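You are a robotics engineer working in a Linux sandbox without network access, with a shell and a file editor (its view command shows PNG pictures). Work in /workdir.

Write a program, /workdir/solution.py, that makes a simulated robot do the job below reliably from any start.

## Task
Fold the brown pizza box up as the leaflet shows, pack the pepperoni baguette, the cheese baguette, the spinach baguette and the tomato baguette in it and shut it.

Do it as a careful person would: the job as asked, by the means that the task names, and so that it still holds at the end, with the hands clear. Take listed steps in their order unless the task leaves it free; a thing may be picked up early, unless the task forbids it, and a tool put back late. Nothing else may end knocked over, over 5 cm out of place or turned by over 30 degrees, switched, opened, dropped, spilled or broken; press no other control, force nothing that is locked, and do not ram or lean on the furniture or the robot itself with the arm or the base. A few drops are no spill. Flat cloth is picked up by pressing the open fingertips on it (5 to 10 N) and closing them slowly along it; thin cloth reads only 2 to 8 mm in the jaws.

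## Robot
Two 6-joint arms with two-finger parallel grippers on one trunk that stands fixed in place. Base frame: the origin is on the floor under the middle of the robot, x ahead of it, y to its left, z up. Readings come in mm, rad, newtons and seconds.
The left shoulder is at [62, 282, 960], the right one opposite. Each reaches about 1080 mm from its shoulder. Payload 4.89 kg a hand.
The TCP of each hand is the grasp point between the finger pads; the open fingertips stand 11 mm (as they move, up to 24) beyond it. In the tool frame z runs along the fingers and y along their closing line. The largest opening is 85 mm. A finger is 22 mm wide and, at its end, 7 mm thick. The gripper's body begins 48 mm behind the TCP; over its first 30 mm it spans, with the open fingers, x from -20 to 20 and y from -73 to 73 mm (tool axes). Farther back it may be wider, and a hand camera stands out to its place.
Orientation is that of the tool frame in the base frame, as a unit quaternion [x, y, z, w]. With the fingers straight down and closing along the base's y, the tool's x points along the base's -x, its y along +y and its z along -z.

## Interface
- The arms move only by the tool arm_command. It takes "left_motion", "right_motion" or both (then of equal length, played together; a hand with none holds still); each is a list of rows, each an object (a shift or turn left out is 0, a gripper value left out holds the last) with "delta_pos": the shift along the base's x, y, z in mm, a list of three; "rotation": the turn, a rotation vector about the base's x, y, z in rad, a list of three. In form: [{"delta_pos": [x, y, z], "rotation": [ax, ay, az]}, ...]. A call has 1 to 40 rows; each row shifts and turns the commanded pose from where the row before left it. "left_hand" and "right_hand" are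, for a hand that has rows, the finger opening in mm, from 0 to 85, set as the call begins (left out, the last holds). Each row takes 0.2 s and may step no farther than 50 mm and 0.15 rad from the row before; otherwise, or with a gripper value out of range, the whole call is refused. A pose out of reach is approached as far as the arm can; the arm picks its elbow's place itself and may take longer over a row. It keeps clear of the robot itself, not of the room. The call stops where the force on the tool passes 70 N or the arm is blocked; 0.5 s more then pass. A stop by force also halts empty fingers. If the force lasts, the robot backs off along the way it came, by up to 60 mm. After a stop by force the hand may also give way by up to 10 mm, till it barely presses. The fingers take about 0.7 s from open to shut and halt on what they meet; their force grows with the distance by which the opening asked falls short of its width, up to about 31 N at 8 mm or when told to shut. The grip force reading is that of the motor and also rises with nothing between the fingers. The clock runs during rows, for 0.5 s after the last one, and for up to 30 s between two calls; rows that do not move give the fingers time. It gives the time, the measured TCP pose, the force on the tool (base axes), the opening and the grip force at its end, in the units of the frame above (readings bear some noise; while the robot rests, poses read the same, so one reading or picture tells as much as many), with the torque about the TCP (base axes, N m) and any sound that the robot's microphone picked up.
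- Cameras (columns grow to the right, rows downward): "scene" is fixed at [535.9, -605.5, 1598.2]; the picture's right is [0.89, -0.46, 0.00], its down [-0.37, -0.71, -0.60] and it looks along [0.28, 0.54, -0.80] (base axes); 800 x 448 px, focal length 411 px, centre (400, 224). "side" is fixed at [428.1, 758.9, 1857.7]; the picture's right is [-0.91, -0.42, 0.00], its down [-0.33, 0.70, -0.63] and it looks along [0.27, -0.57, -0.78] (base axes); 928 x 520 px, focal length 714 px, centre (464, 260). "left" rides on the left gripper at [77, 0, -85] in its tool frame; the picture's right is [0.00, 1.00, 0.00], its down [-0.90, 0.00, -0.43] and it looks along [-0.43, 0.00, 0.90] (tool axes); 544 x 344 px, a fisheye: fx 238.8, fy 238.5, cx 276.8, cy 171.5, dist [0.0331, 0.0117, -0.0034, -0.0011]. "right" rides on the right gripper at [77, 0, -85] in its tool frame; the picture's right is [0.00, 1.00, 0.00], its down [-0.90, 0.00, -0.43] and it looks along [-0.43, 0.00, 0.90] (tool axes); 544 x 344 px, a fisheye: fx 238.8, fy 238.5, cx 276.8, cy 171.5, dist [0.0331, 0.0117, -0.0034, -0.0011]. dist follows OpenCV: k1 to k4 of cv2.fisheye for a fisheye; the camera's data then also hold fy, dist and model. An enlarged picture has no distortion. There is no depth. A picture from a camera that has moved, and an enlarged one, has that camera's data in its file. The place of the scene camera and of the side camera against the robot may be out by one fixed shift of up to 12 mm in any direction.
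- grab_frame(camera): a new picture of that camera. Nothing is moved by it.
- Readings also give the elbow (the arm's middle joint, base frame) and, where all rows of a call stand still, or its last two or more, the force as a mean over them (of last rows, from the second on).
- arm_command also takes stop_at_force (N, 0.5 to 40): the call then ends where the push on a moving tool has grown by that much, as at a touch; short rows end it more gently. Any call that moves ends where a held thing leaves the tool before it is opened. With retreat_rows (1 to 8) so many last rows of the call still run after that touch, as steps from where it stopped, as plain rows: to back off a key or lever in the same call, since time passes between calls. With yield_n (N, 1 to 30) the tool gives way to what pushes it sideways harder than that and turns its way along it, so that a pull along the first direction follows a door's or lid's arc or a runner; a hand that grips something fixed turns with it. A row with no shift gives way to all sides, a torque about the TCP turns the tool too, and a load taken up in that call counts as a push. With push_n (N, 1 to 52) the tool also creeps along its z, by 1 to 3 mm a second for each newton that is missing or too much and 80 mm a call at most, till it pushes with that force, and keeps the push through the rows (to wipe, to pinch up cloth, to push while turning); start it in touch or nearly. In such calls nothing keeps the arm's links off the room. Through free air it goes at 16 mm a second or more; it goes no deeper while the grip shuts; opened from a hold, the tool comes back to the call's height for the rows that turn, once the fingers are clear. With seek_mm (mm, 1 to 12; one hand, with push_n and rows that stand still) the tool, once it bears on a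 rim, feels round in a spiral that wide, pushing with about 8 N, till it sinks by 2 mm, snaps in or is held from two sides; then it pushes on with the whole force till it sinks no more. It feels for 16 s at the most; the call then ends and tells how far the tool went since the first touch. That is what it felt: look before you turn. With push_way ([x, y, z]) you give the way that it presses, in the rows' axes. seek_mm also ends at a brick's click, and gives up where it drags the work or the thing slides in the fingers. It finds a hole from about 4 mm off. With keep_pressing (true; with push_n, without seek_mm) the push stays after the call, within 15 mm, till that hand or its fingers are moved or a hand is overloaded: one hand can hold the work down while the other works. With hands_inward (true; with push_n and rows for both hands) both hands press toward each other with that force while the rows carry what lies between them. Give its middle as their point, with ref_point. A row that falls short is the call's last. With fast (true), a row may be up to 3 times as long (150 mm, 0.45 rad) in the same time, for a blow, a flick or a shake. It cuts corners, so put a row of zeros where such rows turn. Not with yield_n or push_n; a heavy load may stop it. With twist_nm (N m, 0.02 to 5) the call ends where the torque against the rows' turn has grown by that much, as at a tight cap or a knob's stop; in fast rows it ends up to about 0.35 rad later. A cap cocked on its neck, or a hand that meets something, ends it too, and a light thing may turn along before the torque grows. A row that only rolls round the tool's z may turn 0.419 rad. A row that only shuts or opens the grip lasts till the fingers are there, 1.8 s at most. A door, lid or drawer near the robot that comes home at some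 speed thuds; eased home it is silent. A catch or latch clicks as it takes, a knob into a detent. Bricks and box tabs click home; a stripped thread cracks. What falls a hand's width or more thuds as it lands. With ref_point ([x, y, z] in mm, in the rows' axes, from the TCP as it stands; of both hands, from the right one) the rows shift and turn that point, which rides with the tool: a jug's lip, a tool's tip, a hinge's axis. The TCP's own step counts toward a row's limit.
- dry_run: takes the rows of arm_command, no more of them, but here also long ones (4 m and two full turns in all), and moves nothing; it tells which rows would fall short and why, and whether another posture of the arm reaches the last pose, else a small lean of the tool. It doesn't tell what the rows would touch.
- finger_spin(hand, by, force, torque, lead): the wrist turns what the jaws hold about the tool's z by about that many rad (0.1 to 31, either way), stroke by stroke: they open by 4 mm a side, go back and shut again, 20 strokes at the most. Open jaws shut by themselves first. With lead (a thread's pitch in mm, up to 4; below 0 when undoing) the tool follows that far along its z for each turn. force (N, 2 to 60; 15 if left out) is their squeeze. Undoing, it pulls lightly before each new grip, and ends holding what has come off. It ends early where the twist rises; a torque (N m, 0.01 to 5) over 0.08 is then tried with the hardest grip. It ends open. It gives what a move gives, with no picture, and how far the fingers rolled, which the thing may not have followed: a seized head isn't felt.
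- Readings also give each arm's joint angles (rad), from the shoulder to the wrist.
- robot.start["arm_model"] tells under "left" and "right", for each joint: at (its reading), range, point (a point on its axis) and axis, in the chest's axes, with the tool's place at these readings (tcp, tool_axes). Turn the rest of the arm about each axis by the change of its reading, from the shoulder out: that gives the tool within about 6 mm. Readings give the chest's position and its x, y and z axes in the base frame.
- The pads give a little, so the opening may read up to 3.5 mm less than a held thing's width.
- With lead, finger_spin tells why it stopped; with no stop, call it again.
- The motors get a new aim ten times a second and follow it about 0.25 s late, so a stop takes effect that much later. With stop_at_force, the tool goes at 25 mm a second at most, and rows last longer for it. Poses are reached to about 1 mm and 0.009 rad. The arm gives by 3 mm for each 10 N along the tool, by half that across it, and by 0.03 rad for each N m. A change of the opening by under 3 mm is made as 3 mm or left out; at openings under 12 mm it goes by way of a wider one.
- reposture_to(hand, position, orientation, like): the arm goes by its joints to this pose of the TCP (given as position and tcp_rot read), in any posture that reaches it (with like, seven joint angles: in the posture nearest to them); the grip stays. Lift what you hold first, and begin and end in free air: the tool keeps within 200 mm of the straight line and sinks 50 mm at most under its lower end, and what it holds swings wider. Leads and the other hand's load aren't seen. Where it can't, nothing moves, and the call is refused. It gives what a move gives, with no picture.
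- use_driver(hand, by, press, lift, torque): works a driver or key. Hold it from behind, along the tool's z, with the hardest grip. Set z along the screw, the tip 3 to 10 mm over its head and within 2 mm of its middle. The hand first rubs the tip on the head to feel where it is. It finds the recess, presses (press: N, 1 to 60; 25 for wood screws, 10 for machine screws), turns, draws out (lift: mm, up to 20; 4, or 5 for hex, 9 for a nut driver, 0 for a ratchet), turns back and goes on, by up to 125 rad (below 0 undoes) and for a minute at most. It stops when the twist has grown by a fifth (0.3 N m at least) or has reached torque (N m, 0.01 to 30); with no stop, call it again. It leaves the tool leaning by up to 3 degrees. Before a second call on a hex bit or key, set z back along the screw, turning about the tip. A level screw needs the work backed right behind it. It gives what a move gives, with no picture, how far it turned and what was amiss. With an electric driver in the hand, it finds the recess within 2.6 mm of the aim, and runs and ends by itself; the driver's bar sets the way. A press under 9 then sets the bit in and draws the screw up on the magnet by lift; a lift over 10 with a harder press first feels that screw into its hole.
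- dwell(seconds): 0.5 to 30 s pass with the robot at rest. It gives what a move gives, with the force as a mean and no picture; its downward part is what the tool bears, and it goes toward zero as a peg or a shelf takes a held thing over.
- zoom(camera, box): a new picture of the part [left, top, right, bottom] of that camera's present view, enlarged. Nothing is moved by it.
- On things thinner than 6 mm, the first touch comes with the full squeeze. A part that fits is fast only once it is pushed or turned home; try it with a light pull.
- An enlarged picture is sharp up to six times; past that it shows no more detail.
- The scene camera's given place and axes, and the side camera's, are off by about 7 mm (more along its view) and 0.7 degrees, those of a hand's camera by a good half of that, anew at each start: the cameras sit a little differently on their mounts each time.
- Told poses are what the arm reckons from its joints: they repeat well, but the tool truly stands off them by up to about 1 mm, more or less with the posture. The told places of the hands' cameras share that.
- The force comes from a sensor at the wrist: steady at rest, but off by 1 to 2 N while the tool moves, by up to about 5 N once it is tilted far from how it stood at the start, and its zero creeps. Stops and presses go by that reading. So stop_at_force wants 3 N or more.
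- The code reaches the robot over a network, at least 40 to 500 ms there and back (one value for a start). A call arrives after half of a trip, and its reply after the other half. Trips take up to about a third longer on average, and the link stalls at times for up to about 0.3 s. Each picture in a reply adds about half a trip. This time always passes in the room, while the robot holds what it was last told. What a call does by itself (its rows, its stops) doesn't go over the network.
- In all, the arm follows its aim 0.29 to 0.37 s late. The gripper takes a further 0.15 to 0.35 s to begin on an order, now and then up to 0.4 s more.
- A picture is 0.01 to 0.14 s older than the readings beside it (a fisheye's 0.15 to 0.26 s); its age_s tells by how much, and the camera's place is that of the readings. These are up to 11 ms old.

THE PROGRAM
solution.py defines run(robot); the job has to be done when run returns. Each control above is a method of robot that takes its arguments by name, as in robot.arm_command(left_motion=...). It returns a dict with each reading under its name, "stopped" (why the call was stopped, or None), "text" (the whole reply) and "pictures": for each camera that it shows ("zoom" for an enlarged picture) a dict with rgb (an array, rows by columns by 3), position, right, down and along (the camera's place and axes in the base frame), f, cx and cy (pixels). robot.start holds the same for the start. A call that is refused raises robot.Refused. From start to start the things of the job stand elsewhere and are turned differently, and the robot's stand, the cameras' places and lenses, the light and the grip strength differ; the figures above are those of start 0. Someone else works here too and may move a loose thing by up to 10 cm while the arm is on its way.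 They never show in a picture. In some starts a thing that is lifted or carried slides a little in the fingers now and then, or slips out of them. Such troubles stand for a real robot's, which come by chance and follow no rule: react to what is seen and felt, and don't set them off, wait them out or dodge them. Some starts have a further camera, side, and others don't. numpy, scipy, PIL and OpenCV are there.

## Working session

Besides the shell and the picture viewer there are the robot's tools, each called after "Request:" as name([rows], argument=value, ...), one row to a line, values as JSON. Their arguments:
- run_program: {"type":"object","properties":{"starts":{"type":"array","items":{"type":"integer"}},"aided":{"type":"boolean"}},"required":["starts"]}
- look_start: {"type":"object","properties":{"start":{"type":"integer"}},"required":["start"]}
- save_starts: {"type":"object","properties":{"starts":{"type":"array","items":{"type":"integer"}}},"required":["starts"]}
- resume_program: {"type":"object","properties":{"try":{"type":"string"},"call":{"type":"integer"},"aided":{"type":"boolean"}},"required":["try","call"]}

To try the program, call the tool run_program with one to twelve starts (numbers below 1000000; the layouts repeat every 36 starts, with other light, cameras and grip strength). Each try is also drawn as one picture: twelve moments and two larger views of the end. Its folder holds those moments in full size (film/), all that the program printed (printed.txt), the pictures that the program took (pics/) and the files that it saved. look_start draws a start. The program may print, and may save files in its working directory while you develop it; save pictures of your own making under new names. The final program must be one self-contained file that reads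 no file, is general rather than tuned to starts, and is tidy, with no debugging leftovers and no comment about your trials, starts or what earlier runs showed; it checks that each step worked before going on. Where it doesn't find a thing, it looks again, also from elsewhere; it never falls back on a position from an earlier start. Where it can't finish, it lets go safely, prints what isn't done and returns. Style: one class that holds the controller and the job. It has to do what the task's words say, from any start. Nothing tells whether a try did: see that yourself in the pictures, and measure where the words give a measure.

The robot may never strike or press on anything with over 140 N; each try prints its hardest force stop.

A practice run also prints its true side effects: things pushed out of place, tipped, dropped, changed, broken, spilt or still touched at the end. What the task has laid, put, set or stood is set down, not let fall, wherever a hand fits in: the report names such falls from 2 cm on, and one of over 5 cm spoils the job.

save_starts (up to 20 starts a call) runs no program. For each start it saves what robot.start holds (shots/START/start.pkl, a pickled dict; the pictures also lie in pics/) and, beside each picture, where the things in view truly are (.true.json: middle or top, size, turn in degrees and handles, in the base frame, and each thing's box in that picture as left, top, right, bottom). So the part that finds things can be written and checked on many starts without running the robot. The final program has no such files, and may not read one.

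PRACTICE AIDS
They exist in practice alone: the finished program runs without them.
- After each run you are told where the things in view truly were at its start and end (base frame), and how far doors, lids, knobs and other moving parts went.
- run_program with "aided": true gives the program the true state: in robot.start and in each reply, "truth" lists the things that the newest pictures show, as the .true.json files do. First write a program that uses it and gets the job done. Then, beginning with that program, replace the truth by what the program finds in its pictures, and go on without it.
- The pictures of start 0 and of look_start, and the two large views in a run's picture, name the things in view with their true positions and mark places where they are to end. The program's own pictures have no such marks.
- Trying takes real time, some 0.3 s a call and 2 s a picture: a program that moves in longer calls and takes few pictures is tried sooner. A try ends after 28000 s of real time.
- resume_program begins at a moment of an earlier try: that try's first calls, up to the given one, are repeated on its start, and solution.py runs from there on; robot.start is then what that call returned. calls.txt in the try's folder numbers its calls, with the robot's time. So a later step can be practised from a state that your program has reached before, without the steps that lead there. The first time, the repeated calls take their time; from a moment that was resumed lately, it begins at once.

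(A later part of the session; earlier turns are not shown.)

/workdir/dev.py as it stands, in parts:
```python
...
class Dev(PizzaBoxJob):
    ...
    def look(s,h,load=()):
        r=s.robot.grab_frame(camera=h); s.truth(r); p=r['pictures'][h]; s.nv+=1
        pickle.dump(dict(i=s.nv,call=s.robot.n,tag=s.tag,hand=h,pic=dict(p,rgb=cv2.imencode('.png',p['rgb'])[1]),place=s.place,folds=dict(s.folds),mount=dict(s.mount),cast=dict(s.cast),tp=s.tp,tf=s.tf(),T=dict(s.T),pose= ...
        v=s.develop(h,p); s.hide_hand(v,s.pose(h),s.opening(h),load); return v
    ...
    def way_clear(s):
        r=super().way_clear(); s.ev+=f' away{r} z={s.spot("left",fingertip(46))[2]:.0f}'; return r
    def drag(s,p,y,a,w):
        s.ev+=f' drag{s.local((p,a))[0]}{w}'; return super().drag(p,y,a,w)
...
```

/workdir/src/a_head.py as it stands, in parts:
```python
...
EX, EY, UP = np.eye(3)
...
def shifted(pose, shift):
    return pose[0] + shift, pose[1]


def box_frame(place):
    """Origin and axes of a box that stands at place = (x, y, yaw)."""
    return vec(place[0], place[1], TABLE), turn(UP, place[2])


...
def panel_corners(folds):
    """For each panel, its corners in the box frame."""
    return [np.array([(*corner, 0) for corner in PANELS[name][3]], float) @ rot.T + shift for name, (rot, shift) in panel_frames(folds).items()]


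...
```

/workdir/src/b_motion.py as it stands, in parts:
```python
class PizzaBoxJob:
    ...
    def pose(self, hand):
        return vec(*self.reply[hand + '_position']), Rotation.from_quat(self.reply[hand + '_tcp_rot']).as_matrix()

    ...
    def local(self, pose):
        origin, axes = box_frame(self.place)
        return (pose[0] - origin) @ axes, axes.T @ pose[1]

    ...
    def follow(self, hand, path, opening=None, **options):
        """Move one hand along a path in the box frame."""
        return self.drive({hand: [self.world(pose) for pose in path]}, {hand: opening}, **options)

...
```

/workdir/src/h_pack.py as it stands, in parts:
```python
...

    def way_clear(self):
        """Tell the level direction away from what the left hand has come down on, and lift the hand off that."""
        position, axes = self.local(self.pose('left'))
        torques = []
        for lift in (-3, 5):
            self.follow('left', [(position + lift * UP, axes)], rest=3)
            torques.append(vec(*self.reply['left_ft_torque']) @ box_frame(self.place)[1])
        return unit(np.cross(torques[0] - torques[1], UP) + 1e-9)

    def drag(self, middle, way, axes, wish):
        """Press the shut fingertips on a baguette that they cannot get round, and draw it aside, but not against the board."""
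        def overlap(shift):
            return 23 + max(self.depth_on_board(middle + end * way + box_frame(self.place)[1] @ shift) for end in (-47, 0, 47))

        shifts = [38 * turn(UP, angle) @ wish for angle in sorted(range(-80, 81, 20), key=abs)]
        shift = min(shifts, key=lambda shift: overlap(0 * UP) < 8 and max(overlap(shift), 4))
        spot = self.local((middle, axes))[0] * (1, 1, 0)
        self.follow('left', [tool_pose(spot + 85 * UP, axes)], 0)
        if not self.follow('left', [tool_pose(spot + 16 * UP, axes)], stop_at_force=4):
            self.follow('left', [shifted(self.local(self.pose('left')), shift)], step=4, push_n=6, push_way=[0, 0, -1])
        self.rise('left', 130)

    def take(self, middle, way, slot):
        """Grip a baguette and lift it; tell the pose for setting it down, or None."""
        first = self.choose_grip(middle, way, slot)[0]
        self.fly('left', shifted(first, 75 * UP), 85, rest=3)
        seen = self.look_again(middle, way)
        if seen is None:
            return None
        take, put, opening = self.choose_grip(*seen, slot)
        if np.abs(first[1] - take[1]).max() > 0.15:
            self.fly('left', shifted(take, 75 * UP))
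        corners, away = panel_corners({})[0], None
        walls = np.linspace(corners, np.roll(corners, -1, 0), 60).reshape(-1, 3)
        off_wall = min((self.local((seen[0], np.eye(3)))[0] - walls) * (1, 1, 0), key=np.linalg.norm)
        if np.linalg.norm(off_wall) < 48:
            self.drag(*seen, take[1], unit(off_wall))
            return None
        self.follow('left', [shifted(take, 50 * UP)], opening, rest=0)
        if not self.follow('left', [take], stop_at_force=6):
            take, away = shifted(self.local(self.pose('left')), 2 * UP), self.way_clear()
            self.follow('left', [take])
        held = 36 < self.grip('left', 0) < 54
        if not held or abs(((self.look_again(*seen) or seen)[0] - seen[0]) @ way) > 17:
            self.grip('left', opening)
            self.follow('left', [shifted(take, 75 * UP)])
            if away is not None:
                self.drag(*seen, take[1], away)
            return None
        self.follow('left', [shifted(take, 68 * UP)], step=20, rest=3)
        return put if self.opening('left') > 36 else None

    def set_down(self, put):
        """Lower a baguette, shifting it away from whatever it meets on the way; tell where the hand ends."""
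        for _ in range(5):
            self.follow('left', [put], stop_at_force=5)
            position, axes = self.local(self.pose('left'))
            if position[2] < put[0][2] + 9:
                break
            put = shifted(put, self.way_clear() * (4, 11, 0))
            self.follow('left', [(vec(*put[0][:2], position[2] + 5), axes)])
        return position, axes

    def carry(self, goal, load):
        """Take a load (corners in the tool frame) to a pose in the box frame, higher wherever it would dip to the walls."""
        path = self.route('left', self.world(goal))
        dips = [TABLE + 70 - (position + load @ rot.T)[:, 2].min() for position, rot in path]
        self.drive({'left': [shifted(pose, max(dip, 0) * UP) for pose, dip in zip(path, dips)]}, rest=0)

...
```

```bash
cd /workdir && cat src/c_vision.py src/d_scene.py
```

```text
    # ------------------------------------------------------------------ seeing the box

    def develop(self, hand, picture):
        """A view: the picture with its brightness and its likeness to card, and the camera's told data."""
        rgb = picture['rgb'].astype(np.float32)
        log = np.log(rgb + 6)
        grey = rgb.mean(2)
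        if hand not in self.cast:
            neutral = (grey > 60) & (rgb.max(2) < 245)
            self.cast[hand] = np.median((log - log.mean(2, keepdims=True))[neutral], axis=0)
        log -= self.cast[hand]
        warmth = log[..., 0] - log[..., 2]
        card = np.clip(warmth / 0.55, -0.2, 1.1)
        card[cv2.blur(grey, (3, 3)) < 42] = np.nan
        cam = {'position': np.array(picture['position'], float), 'dist': list(picture['dist']),
               'axes': np.column_stack([picture[k] for k in ('right', 'down', 'along')]),
               'focal': vec(picture['f'], picture['fy']), 'centre': vec(picture['cx'], picture['cy']) - 0.5}
        return {'hand': hand, 'log': log, 'grey': grey, 'card': card, 'told': cam}

    def camera(self, view, mount=None):
        """The view's camera, corrected for how it truly sits on the hand."""
        mount = self.mount[view['hand']] if mount is None else mount
        cam = view['told']
        return dict(cam, position=cam['position'] + cam['axes'] @ mount[:3], axes=cam['axes'] @ turn(mount[3:6], 1),
                    swell=mount[6])

    def hide_hand(self, view, pose, opening, load):
        pad, tip = opening / 2, fingertip(opening)[2]
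        finger = [[(14, pad - 2, tip + 2), (14, pad + 10, tip + 2), (14, pad - 2, tip - 42), (14, pad + 17, tip - 42)],
                  [(16, pad - 2, tip - 36), (14, pad + 26, tip - 42), (20, 0, -58), (14, 66, -58)], [(32, 0, -47), (32, 42, -47), (40, 0, -70), (40, 42, -70)]]
        solids = [[(x * a, y * b, z) for x, y, z in part for a in (-1, 1)] for part in finger for b in (-1, 1)]
        hidden = np.zeros(view['card'].shape, np.uint8)
        for corners in filter(len, solids + [load]):
            points = np.concatenate([np.linspace(a, b, 6) for a, b in itertools.combinations(np.array(corners, float), 2)])
            pixels = project(self.camera(view), pose[0] + points @ pose[1].T)
            cv2.fillConvexPoly(hidden, cv2.convexHull(np.rint(pixels).astype(np.int32)), 1)
        view['hidden'] = hidden > 0
        view['card'][view['hidden']] = np.nan

    @staticmethod
    def rim(folds, step=8):
        """Points along all panels' edges in the box frame, with each edge's way, and the panel's normal and middle."""
        rows = []
        for corners, (rot, _) in zip(panel_corners(folds), panel_frames(folds).values()):
            for a, b in zip(corners, np.roll(corners, -1, 0)):
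                count = int(np.linalg.norm(b - a) / step + 0.01)
                rows += [(a + (b - a) * (k + 0.5) / count, unit(b - a), rot[:, 2], corners.mean(0)) for k in range(count)]
        return np.array(rows).transpose(1, 0, 2)

    @staticmethod
    def crossings(folds, eye, points):
        """How far along each ray from the eye, as a share of the way to its point, the first card lies."""
        nearest = np.full(len(points), np.inf)
        for name, (rot, shift) in panel_frames(folds).items():
            start, ways = (eye - shift) @ rot, (points - eye) @ rot
            outline = np.array(PANELS[name][3], float)
            sides = np.roll(outline, -1, 0) - outline
            for face in (-CARD / 2, CARD / 2):
                share = (face - start[2]) / (ways[:, 2] + 1e-9)
                off = (start[:2] + share[:, None] * ways[:, :2])[:, None] - outline
                across = sides[:, 0] * off[..., 1] - sides[:, 1] * off[..., 0]
                hit = (share > 0) & ((across >= 0).all(1) | (across <= 0).all(1))
                nearest[hit] = np.minimum(nearest[hit], share[hit])
        return nearest

    def silhouette(self, folds, eye, step=8):
        """The box's outline as seen from the eye (box frame): which rim points, where, and the way out."""
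        points, along, normal, middle = self.rim(folds, step)
        out = unit(np.cross(points - eye, along))
        out *= np.sign(((points - middle) * out).sum(1))[:, None]
        points = points + normal * np.sign((normal * out).sum(1))[:, None] * CARD / 2
        free = np.isinf(self.crossings(folds, eye, points + 2 * out)) & np.isinf(self.crossings(folds, eye, points + 9 * out))
        return free, points[free], out[free]

    def find_edges(self, view, place, folds, reach):
        """Match the box's outline to the card's edges in a view, looking so far to either side."""
        cam, (origin, axes) = self.camera(view), box_frame(place)
        free, points, out = self.silhouette(folds, (cam['position'] - origin) @ axes)
        world, out = origin + points @ axes.T, out @ axes.T
        pixel = np.linalg.norm(world - cam['position'], axis=1) / cam['focal'][0]
        steps = np.arange(-reach - 4, reach + 4.1, 0.5)
        profile = sample(view['card'], cam, world[:, None] + (pixel[:, None] * steps)[..., None] * out[:, None])
        fall = (profile[:, :-8] - profile[:, 8:])[:, 4:-4] + 0.5 * (profile[:, :-16] - profile[:, 16:])
        score = np.nan_to_num(fall, nan=-1) * (1 - 0.3 * (steps[8:-8] / reach) ** 2)
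        best = score.argmax(1)
        around = np.nan_to_num(profile)[np.arange(len(best))[:, None], best[:, None] + np.arange(2, 15)]
        drop = np.maximum(around[:, :-1] - around[:, 1:], 0) ** 2 + 1e-9
        shift = steps[best] + 1.25 + 0.5 * (drop @ np.arange(12)) / drop.sum(1)
        seen = np.isfinite(profile[:, len(steps) // 2 - 8:len(steps) // 2 + 9]).all(1)
        good = score.max(1) > 0.38
        target = project(cam, world + (pixel * shift)[:, None] * out)
        across = project(cam, world + out) - project(cam, world)
        return {'view': view, 'which': np.flatnonzero(free)[good], 'points': points[good], 'target': target[good],
                'across': (across / (across ** 2).sum(1, keepdims=True))[good], 'seen': max(seen.sum(), good.sum())}

    def misfit(self, match, place, bend=0, mount=None):
        """Distances between the matched edges and the outline of a box at that place."""
        origin, axes = box_frame(place)
        cam = self.camera(match['view'], mount)
        pixels = project(cam, origin + (match['points'] + bend) @ axes.T)
        return ((pixels - match['target']) * match['across']).sum(1) + cam['swell'] * np.linalg.norm(match['across'], axis=1)

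    def fit_box(self, views, place, folds, reaches=(14, 6, 3), doubtful=()):
        """Refine the box's place and the angles of its loose panels; also tell what share of the outline agrees."""
        place, folds = np.array(place, float), dict(folds)
        loose = [name for name in folds if name not in self.fixed]
        trust = vec(0.1, 0.1, 0.1, *(0.1 if name in doubtful else 0.4 for name in loose))
        for reach in reaches:
            matches = [self.find_edges(view, place, folds, reach) for view in views]
            if sum(len(m['points']) for m in matches) < 20:
                return place, folds, 0.0
            rim = self.rim(folds)[0]
            sway = np.array([self.rim({**folds, name: folds.get(name, 0) + 1})[0] - rim for name in loose]).reshape(-1, *rim.shape)

            def errors(x):
                bend = np.tensordot(x[3:], sway, 1)
                misfits = np.concatenate([self.misfit(m, place + x[:3], bend[m['which']]) for m in matches])
                return np.concatenate([np.sign(misfits) * reach / 3 * np.sqrt(np.log1p((3 * misfits / reach) ** 2)), trust * x])

            fit = least_squares(errors, np.zeros(3 + len(loose)))
            place += fit.x[:3]
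            folds.update({name: folds.get(name, 0) + change for name, change in zip(loose, fit.x[3:])})
        close = np.abs(fit.fun[:-len(fit.x)]) < 1.4 * reach / 3
        return place, folds, close.sum() / max(sum(m['seen'] for m in matches), 40)

    def search_box(self, views, guess, folds, span, yaws):
        """The places near a guess at which the box's outline best parts card from what lies around it."""
        ticks = np.arange(-span, span + 1, 10.0)
        shifts = np.array([(x, y, 0) for x in ticks for y in ticks])
        found = []
        for yaw in guess[2] + np.asarray(yaws):
            origin, axes = box_frame((guess[0], guess[1], yaw))
            total = np.zeros(len(shifts))
            for view in views:
                cam = self.camera(view)
                _, points, out = self.silhouette(folds, (cam['position'] - origin) @ axes, 25)
                inside, outside = (sample(view['card'], cam, shifts[:, None] + origin + (points + k * out) @ axes.T) for k in (-12, 12))
                total += np.nan_to_num(np.clip(inside, 0, 1) - np.clip(outside, 0, 1)).mean(1)
            found.append((total.max(), *(origin + shifts[total.argmax()])[:2], yaw))
        return [vec(*row[1:]) for row in sorted(found, reverse=True)[:3]]

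    def covered(self, view, place, folds):
        """The pixels of a view that the box covers."""
        cam, (origin, axes) = self.camera(view), box_frame(place)
        drawn = np.zeros(view['card'].shape, np.uint8)
        for corners in panel_corners(folds):
            outline = np.linspace(corners, np.roll(corners, -1, 0), 10, axis=1).reshape(-1, 3)
            cv2.fillPoly(drawn, [np.rint(project(cam, origin + outline @ axes.T)).astype(np.int32)], 1)
        return drawn

    def mismatch(self, view, place, folds):
        """The number of pixels in which a view and the box's silhouette disagree."""
        return np.nansum(np.abs(self.covered(view, place, folds) - np.clip(view['card'] / 0.2 - 0.5, 0, 1)))

    def calibrate(self, views):
        """Learn how the hand cameras sit from several views of the flat blank, and where that lies."""
        spread = np.tile([4, 4, 5, 0.4, 0.4, 0.4, 0.5], 2)
        for reach in (10, 4, 3):
            matches = [self.find_edges(view, self.place, {}, reach) for view in views]

            def errors(x):
                mounts = dict(zip(HANDS, x[3:].reshape(2, 7)))
                return np.concatenate([0.3 * self.misfit(m, x[:3], 0, mounts[m['view']['hand']]) for m in matches] + [0.4 * x[3:] / spread])

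            x = least_squares(errors, np.concatenate([self.place, *(self.mount[h] for h in HANDS)]), loss='soft_l1', f_scale=0.5).x
            self.place, self.mount = x[:3], dict(zip(HANDS, x[3:].reshape(2, 7)))

    # ------------------------------------------------------------------ seeing the table and what stands on it

    def table_map(self, view, image, height=0):
        """An image of the view, laid flat on a level plane over the table."""
        return sample(image, self.camera(view), GRID + UP * height)

    def find_table_edge(self, views):
        """The table's near edge: the unit vector into the table, and the edge's offset along it."""
        origin, axes = box_frame(self.place)
        local = (GRID - origin) @ axes
        covered = np.uint8((np.abs(local[..., 0]) < 195) & (np.abs(local[..., 1] + 73) < 295))
        board = self.board.mean(0) + 1.2 * (self.board - self.board.mean(0))
        cv2.fillConvexPoly(covered, np.int32((board - GRID[0, 0])[:, 1::-1] / 4), 1)
        slopes = np.array([np.gradient(cv2.GaussianBlur(self.table_map(v, np.log(v['grey'] + 6)), (5, 5), 1.3)) for v in views])
        slope = np.ma.median(np.ma.masked_invalid(slopes), axis=0).filled(0)
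        keep = (covered == 0) & (np.isfinite(slopes[:, 0]).sum(0) >= 2)
        spots, slope = GRID[keep] - origin, slope[:, keep].T
        best = (0, None, None)
        for angle in np.arange(-75, 75.1, 0.5):
            inward = vec(cos(angle), sin(angle), 0)
            votes = np.clip(slope @ inward[:2] - np.abs(slope @ vec(inward[1], -inward[0])), 0, 0.08)
            totals, ticks = np.histogram(spots @ inward, np.arange(-370, -60, 2.0), weights=votes)
            totals = np.convolve(totals, [1, 2, 3, 3, 2, 1], 'same') * (ticks[1:] < (self.board.mean(0) - origin) @ inward - 50)
            if totals.max() > best[0]:
                best = totals.max(), inward, ticks[totals.argmax()] + origin @ inward
        if best[0] < 15:
            raise Unfinished('the table edge was not found')
        return best[1:]

    def find_board(self, views):
        """The corners of the blue board that lies nearest to the robot, or None."""
        blue = np.fmax.reduce([self.table_map(v, v['log'][..., 2] - v['log'][..., 0], BOARD_TOP) for v in views]) > 0.8
        blue = cv2.morphologyEx(blue.astype(np.uint8), cv2.MORPH_CLOSE, np.ones((5, 5)))
        count, labels = cv2.connectedComponents(blue)
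        boards = []
        for label in range(1, count):
            shape = cv2.minAreaRect(GRID[labels == label][:, :2].astype(np.float32))
            if 130 < min(shape[1]) < 230 and 250 < max(shape[1]) < 400:
                boards.append(np.column_stack([cv2.boxPoints(shape), np.full(4, TABLE + BOARD_TOP)]))
        return min(boards, key=lambda corners: np.linalg.norm(corners.mean(0)[:2]), default=None)

    def find_obstacles(self, first, second):
        """Points of the tall things on the table, by matching two views of one camera."""
        old, new = (view['grey'].astype(np.uint8) for view in (first, second))
        clear = cv2.erode(np.isfinite(first['card']).astype(np.uint8), np.ones((3, 3)))
        marks = cv2.goodFeaturesToTrack(old, 900, 0.01, 4, mask=clear)
        eyes = [self.camera(view) for view in (first, second)]
        ways = rays(eyes[0], marks[:, 0])
        guess = project(eyes[1], eyes[0]['position'] + 650 * ways).astype(np.float32)[:, None]
        track = dict(winSize=(11, 11), maxLevel=2, flags=cv2.OPTFLOW_USE_INITIAL_FLOW)
        there = cv2.calcOpticalFlowPyrLK(old, new, marks, guess.copy(), **track)[0]
        back = cv2.calcOpticalFlowPyrLK(new, old, there, there + marks - guess, **track)[0]
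        others, base = rays(eyes[1], there[:, 0]), eyes[1]['position'] - eyes[0]['position']
        normal = np.cross(ways, others)
        depth = (np.cross(base, others) * normal).sum(1) / ((normal ** 2).sum(1) + 1e-12)
        points = eyes[0]['position'] + depth[:, None] * ways
        sound = (np.linalg.norm(back - marks, axis=2)[:, 0] < 0.4) & (np.linalg.norm(project(eyes[1], points) - there[:, 0], axis=1) < 0.7)
        inward, offset = self.edge
        points = points[sound & (depth > 250) & (depth < 1200) & (points @ inward > offset + 250)
                        & (points[:, 2] > TABLE + 45) & (points[:, 2] < TABLE + 320)]
        return points[cKDTree(points).query(points, 4)[0][:, -1] < 45] if len(points) > 4 else points[:0]

    def food(self, view, grid):
        """How much each point of a level grid looks like a baguette: warm, on the board but not blue, or in the box but unlike card."""
        log, cam = view['log'], self.camera(view)
        food, redness = np.clip((log[..., :2].max(2) - log[..., 2]) / 0.12 - 0.8, 0, 1), log[..., 0] - log[..., 1]
        box = self.covered(view, self.place, self.folds)
        food[cv2.dilate(box, np.ones((9, 9))) > 0] = 0
        inside = (cv2.erode(box, np.ones((7, 7))) > 0) & ~view['hidden']
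        if inside.any():
            off = redness[inside] - np.median(redness[inside])
            food[inside] = np.clip(np.maximum(-off - 0.04, off - 0.15) / 0.05, 0, 1)
        food, blueness = (sample(np.where(view['hidden'], np.nan, image), cam, grid) for image in (food, log[..., 2] - log[..., 0]))
        blue = (blueness > 0.7) & (np.linalg.norm(grid - self.board.mean(0), axis=2) < 190)
        blue = cv2.morphologyEx(np.uint8(blue), cv2.MORPH_OPEN, np.ones((3, 3)))
        if blue.any():
            board = cv2.erode(cv2.fillConvexPoly(blue, cv2.convexHull(cv2.findNonZero(blue)), 1), np.ones((7, 7)))
            food = np.fmax(food, board * np.clip((0.35 - blueness) / 0.3, 0, 1))
        unseen, food = np.isnan(food), cv2.morphologyEx(np.nan_to_num(food), cv2.MORPH_CLOSE, np.ones((5, 5)))
        for outline in cv2.findContours(np.uint8(food > 0.3), cv2.RETR_LIST, cv2.CHAIN_APPROX_SIMPLE)[0]:
            if 0 < cv2.contourArea(outline, True) < 1500:
                cv2.fillPoly(food, [outline], 1)
        return np.where(unseen, np.nan, food)

    def find_baguettes(self, view, around, span):
        """The level baguettes about a point, at its height: the middle, the way along, and a score for each topping."""
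        ticks, steps = np.arange(-span, span + 1, 2.0), np.arange(-80, 81, 2.0)
        grid = around + ticks[:, None, None] * EX + ticks[:, None] * EY
        food = np.nan_to_num(self.food(view, grid), nan=0.4) * (grid @ self.edge[0] > self.edge[1] - 40)

        def outside(points, way):
            return np.hypot(np.maximum(np.abs(points @ way) - 46, 0), np.maximum(np.abs(points @ np.cross(UP, way)) - 4, 0)) - 19

        origin, axes = box_frame(self.place)
        area = cv2.convexHull(np.float32([*self.board, *(origin + panel_corners({})[0] @ axes.T)])[:, :2].copy())
        ways, kernels, found = [vec(cos(angle), sin(angle), 0) for angle in range(0, 180, 3)], [], []
        for way in ways:
            distance = outside(steps[:, None, None] * EX + steps[:, None] * EY, way)
            body, ring = np.clip(-distance / 2, 0, 1), np.clip(np.minimum(distance, 10 - distance) / 2, 0, 1)
            kernels.append(body / body.sum() - ring / ring.sum())
        for _ in range(7):
            scores = np.array([cv2.filter2D(food, -1, kernel, borderType=cv2.BORDER_CONSTANT) for kernel in kernels])
            if scores.max() < 0.45:
                break
            angle, *cell = np.unravel_index(scores.argmax(), scores.shape)
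            middle, way = grid[tuple(cell)], ways[angle]
            food[outside(grid - middle, way) < 3] = 0
            top = sample(view['log'], self.camera(view), middle + 6 * UP + np.arange(-56, 57, 2.0)[:, None, None] * way
                         + np.arange(-12, 13, 2.0)[:, None] * np.cross(UP, way))
            redness = np.nan_to_num(top[..., 0] - top[..., 1])
            red, green = cv2.blur(redness, (5, 5)).max(), -np.percentile(redness, 15)
            if green > -0.06 and np.abs(middle - around).max() < span - 60 and cv2.pointPolygonTest(area, tuple(middle[:2]), True) > -110:
                found.append((middle, way, {'pepperoni': 2 * red, 'tomato': red, 'cheese': 0, 'spinach': 4 * green}))
        return found
```

```bash
cd /workdir && cat ed.py && cat > /tmp/p.py <<'EOF'
import re
p='/workdir/src/h_pack.py'
s=open(p).read()
a=s.index('    def way_clear(self):'); b=s.index('    def drag(self')
s=s[:a]+'''    def free_side(self, middle, way):
        """Tell the way across a baguette, in the box's axes, on which less food lies beside it."""
        across, ticks = np.cross(UP, way), np.arange(-50, 51, 2.0)
        food = np.nan_to_num(self.food(self.look('left'), middle + ticks[:, None, None] * way + ticks[:, None] * across))
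        return (across if food[:, -12:].sum() < food[:, :12].sum() else -across) @ box_frame(self.place)[1]

'''+s[b:]
s=s.replace('''        corners, away = panel_corners({})[0], None
''','''        corners = panel_corners({})[0]
''')
s=s.replace('''        if not self.follow('left', [take], stop_at_force=6):
            take, away = shifted(self.local(self.pose('left')), 2 * UP), self.way_clear()
''','''        hindered = not self.follow('left', [take], stop_at_force=6)
        if hindered:
            take = shifted(self.local(self.pose('left')), 2 * UP)
''')
s=s.replace('''            if away is not None:
                self.drag(*seen, take[1], away)
''','''            if hindered and not held:
                self.drag(*seen, take[1], self.free_side(*seen))
''')
a=s.index('    def set_down(self'); b=s.index('    def carry(self')
s=s[:a]+'''    def set_down(self, put):
        """Lower a baguette, trying farther along where it lands on a wall and aside where on a neighbour; tell where the hand ends."""
        tries, shift = ([4, -4, 8, -8], [-10, 10, -20, 20]), np.zeros(3)
        while True:
            self.follow('left', [shifted(put, shift)], stop_at_force=5)
            position, axes = self.local(self.pose('left'))
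            height = position[2] - put[0][2]
            on_wall = int(height > 30)
            if height < 9 or not tries[on_wall]:
                return position, axes
            shift[on_wall] = tries[on_wall].pop(0)
            self.follow('left', [(position + 6 * UP, axes), shifted(put, shift + (height + 6) * UP)], step=8)

'''+s[b:]
open(p,'w').write(s)
EOF
python /tmp/p.py && grep -n "way_clear" src/*.py dev.py; cat src/e_plan.py src/y_job.py src/z_run.py
```

```text
def sub(f,a,b,n=1):
    f=f if '.' in f else __import__('glob').glob(f'/workdir/src/{f}_*.py')[0]
    s=open(f).read(); assert a in s,(f,a[:60]); open(f,'w').write(s.replace(a,b) if n==0 else s.replace(a,b,n))
def cut(f,a,b,new):
    f=f if '.' in f else __import__('glob').glob(f'/workdir/src/{f}_*.py')[0]
    s=open(f).read(); i=s.index(a); k=s.index(b,i) if b else len(s); open(f,'w').write(s[:i]+new+s[k:])
dev.py:76:    def way_clear(s):
dev.py:77:        r=super().way_clear(); s.ev+=f' away{r} z={s.spot("left",fingertip(46))[2]:.0f}'; return r
    # ------------------------------------------------------------------ finding room to work

    def map_room(self):
        """Tabulate the distance to the board and to the tall things, whose lower parts are carried on to the table."""
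        low = self.obstacles[self.obstacles[:, 2] < TABLE + 130]
        feet = low - (low[:, 2:] - TABLE) * (UP + 0.4 * self.edge[0])
        a, b, _, d = self.board
        board = [a + (b - a) * u + (d - a) * v for u in np.linspace(0, 1, 30) for v in np.linspace(0, 1, 30)]
        self.room = []
        for points in (np.vstack([self.obstacles, feet, (low + feet) / 2]), np.array(board)):
            free = np.ones(ROOM_CELLS, bool)
            free[self.cells(points)] = False
            self.room.append(distance_transform_edt(free) * ROOM_CELL)
        self.room = np.minimum(self.room[0] - 20, self.room[1] + 5)

    @staticmethod
    def cells(points):
        index = np.clip(np.rint((points - ROOM_CORNER) / ROOM_CELL).astype(int), 0, np.array(ROOM_CELLS) - 1)
        return index[..., 0], index[..., 1], index[..., 2]

    def balls(self, hand, position, rot):
        """For poses in the base frame: the middles of the balls that cover the hand, its wrist and its arm."""
        centre, zero, across = self.wrist(hand, position, rot[..., 2])
        knuckle, aside = centre + 100 * zero, SIDE[hand] * 134 * across
        out = knuckle + aside - self.base[hand]
        span = np.linalg.norm(out, axis=-1, keepdims=True)
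        along = (UPPER_ARM ** 2 - FOREARM ** 2 + span ** 2) / (2 * span)
        upper = (along * out + np.sqrt(np.maximum(UPPER_ARM ** 2 - along ** 2, 0)) * np.cross(out, across)) / span
        arm = [out + share * (upper - out) for share in (0, 0.25, 0.5, 0.75, 1)] + [upper - aside, 0.7 * upper - aside]
        return np.stack([position + rot @ spot for spot in HAND_BALLS] + [centre, knuckle] + [self.base[hand] + spot for spot in arm], -2)

    def margin(self, hand, position, rot, others=None):
        """How far poses stay from the ends of the arm's reach, from the things around and from the other arm's balls."""
        balls, count = self.balls(hand, position, rot), len(HAND_BALLS)
        stretch = np.linalg.norm(balls[:, count + 2] - self.base[hand], axis=1)
        limits = [1.5 * (REACH - stretch), stretch - 180, np.linalg.norm((balls[:, count] - self.base[hand])[:, :2], axis=1) - 295,
                  3 * (172 - np.abs(self.roll(hand, position, rot))), (self.room[self.cells(balls)] - RADII).min(1)]
        if others is not None:
            squares = (balls ** 2).sum(2)[:, :, None] + (others ** 2).sum(2)[:, None] - 2 * balls @ others.transpose(0, 2, 1)
            gaps = np.sqrt(np.abs(squares)) - RADII - RADII[:, None]
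            gaps[:, count:, count:] -= 46
            gaps[:, :count, :count] = AMPLE
            limits.append(gaps.min((1, 2)))
        return np.min(limits, axis=0)

    @staticmethod
    def placed(pose, places):
        """A pose in the box frame as poses in the base frame, for several places of the box."""
        axes = Rotation.from_euler('z', places[:, 2:], degrees=True).as_matrix()
        return np.column_stack([places[:, :2], np.full(len(places), TABLE)]) + axes @ pose[0], axes @ pose[1]

    def ease(self, hand, ways, places, beside=None, ample=AMPLE, cost=0.5):
        """The least margin for each way (a list of poses) and place of the box, with the other hand in the pose beside."""
        others = beside and self.balls(OTHER[hand], *self.placed(beside, places))
        margins = [np.min([self.margin(hand, *self.placed(pose, places), others) for pose in way], axis=0) for way in ways]
        return np.minimum(margins, ample) - cost * np.arange(len(ways))[:, None]

    def easiest(self, hand, ways):
        """The way to take: the first that leaves ample margin, else the one that leaves most."""
        return ways[self.ease(hand, ways, self.place[None], self.local(self.aim[OTHER[hand]])).argmax()]

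    def comfort(self, stint, places):
        """The least margin for each way of holding the box and each place, while the other hand does its tasks."""
        holder, holds, tasks = stint
        return np.array([np.min([own] + [self.ease(OTHER[holder], ways, places, hold[-1]).max(0) for ways in tasks], axis=0)
                         for hold, own in zip(holds, self.ease(holder, holds, places))])

    def choose_place(self, stint, carrier, chores, bother):
        """The place near the present one that best suits a stint, and chores that one hand does alone."""
        ticks = np.arange(-275, 276, 25.0)
        places = self.place + np.array(list(itertools.product(ticks, ticks, np.arange(-112, 113, 7.0))))
        places = places[(places[:, 2] > -95) & (places[:, 2] < 60) | (places == self.place).all(1)]

        def spread(points, where):
            origins, axes = self.placed((np.zeros(3), np.eye(3)), where)
            return origins[:, None] + points @ axes.transpose(0, 2, 1)

        def journey():
            return [self.place + share * (places - self.place) for share in np.linspace(0, 1, 6)]

        inward, offset = self.edge
        borne = [(x, y, 0) for x in (-119, 119) for y in (-86, 86)] + ([] if 'back' in self.folds else [(40, -220, 0)])
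        overhang = (-5 if 'flap' in self.folds else 10 if self.fixed else 40) + 8 * (places == self.place).all(1)
        places = places[(spread(np.array(borne, float), places) @ inward).min(1) > offset - overhang]
        rim = np.maximum(np.vstack([self.rim(self.folds, 40)[0], *panel_corners(self.folds)]), (-np.inf, -np.inf, BOARD_TOP))
        gaps = [self.room[self.cells(spread(rim, where))].min(1) for where in journey()]
        keep = np.min(gaps, axis=0) >= np.minimum(gaps[0], AMPLE)
        places, score = places[keep], np.minimum(gaps[-1][keep], AMPLE)
        if not len(places):
            raise Unfinished('there is no room to work on the box')
        change = places - self.place
        effort = 0.03 * np.linalg.norm(change[:, :2], axis=1) + 0.08 * np.abs(change[:, 2]) + bother * change.any(1)
        for hand, ways in [stint[:2], *((OTHER[stint[0]], ways) for ways in stint[2]), *chores]:
            score = np.minimum(score, self.ease(hand, ways, places).max(0))
            places, score, effort = (values[score > score.max() - 45] for values in (places, score, effort))
        carrying = np.min([self.ease(carrier, self.carry_ways(carrier), where) for where in journey()], axis=0).max(0)
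        score = np.minimum(score, np.where(effort > 0, 4 * carrying + 20, AMPLE))
        return places[(np.minimum(score, self.comfort(stint, places).max(0)) - effort).argmax()]

    # ------------------------------------------------------------------ the job

    def stages(self):
        return [(self.survey, 'finding the blank'), (self.calibrate_hands, 'measuring the blank'),
                (self.fold_sides, 'the sides'), (self.fold_ears, 'the ears'), (self.fold_front, 'the front wall'),
                (self.fold_back, 'the back wall'), (self.fold_lid, "the lid's wings and flap"),
                (self.pack, 'packing the baguettes'), (self.shut, 'shutting the box')]

    def run(self):
        stages = self.stages()
        while stages:
            try:
                stages[0][0]()
            except (Unfinished, self.robot.Refused) as trouble:
                print(f'Stopped: {trouble}. Not done: ' + ', '.join(name for _, name in stages) + '.')
                self.let_go()
                return
            stages.pop(0)
        print('The box is folded, packed and shut.')


def run(robot):
    PizzaBoxJob(robot).run()
```

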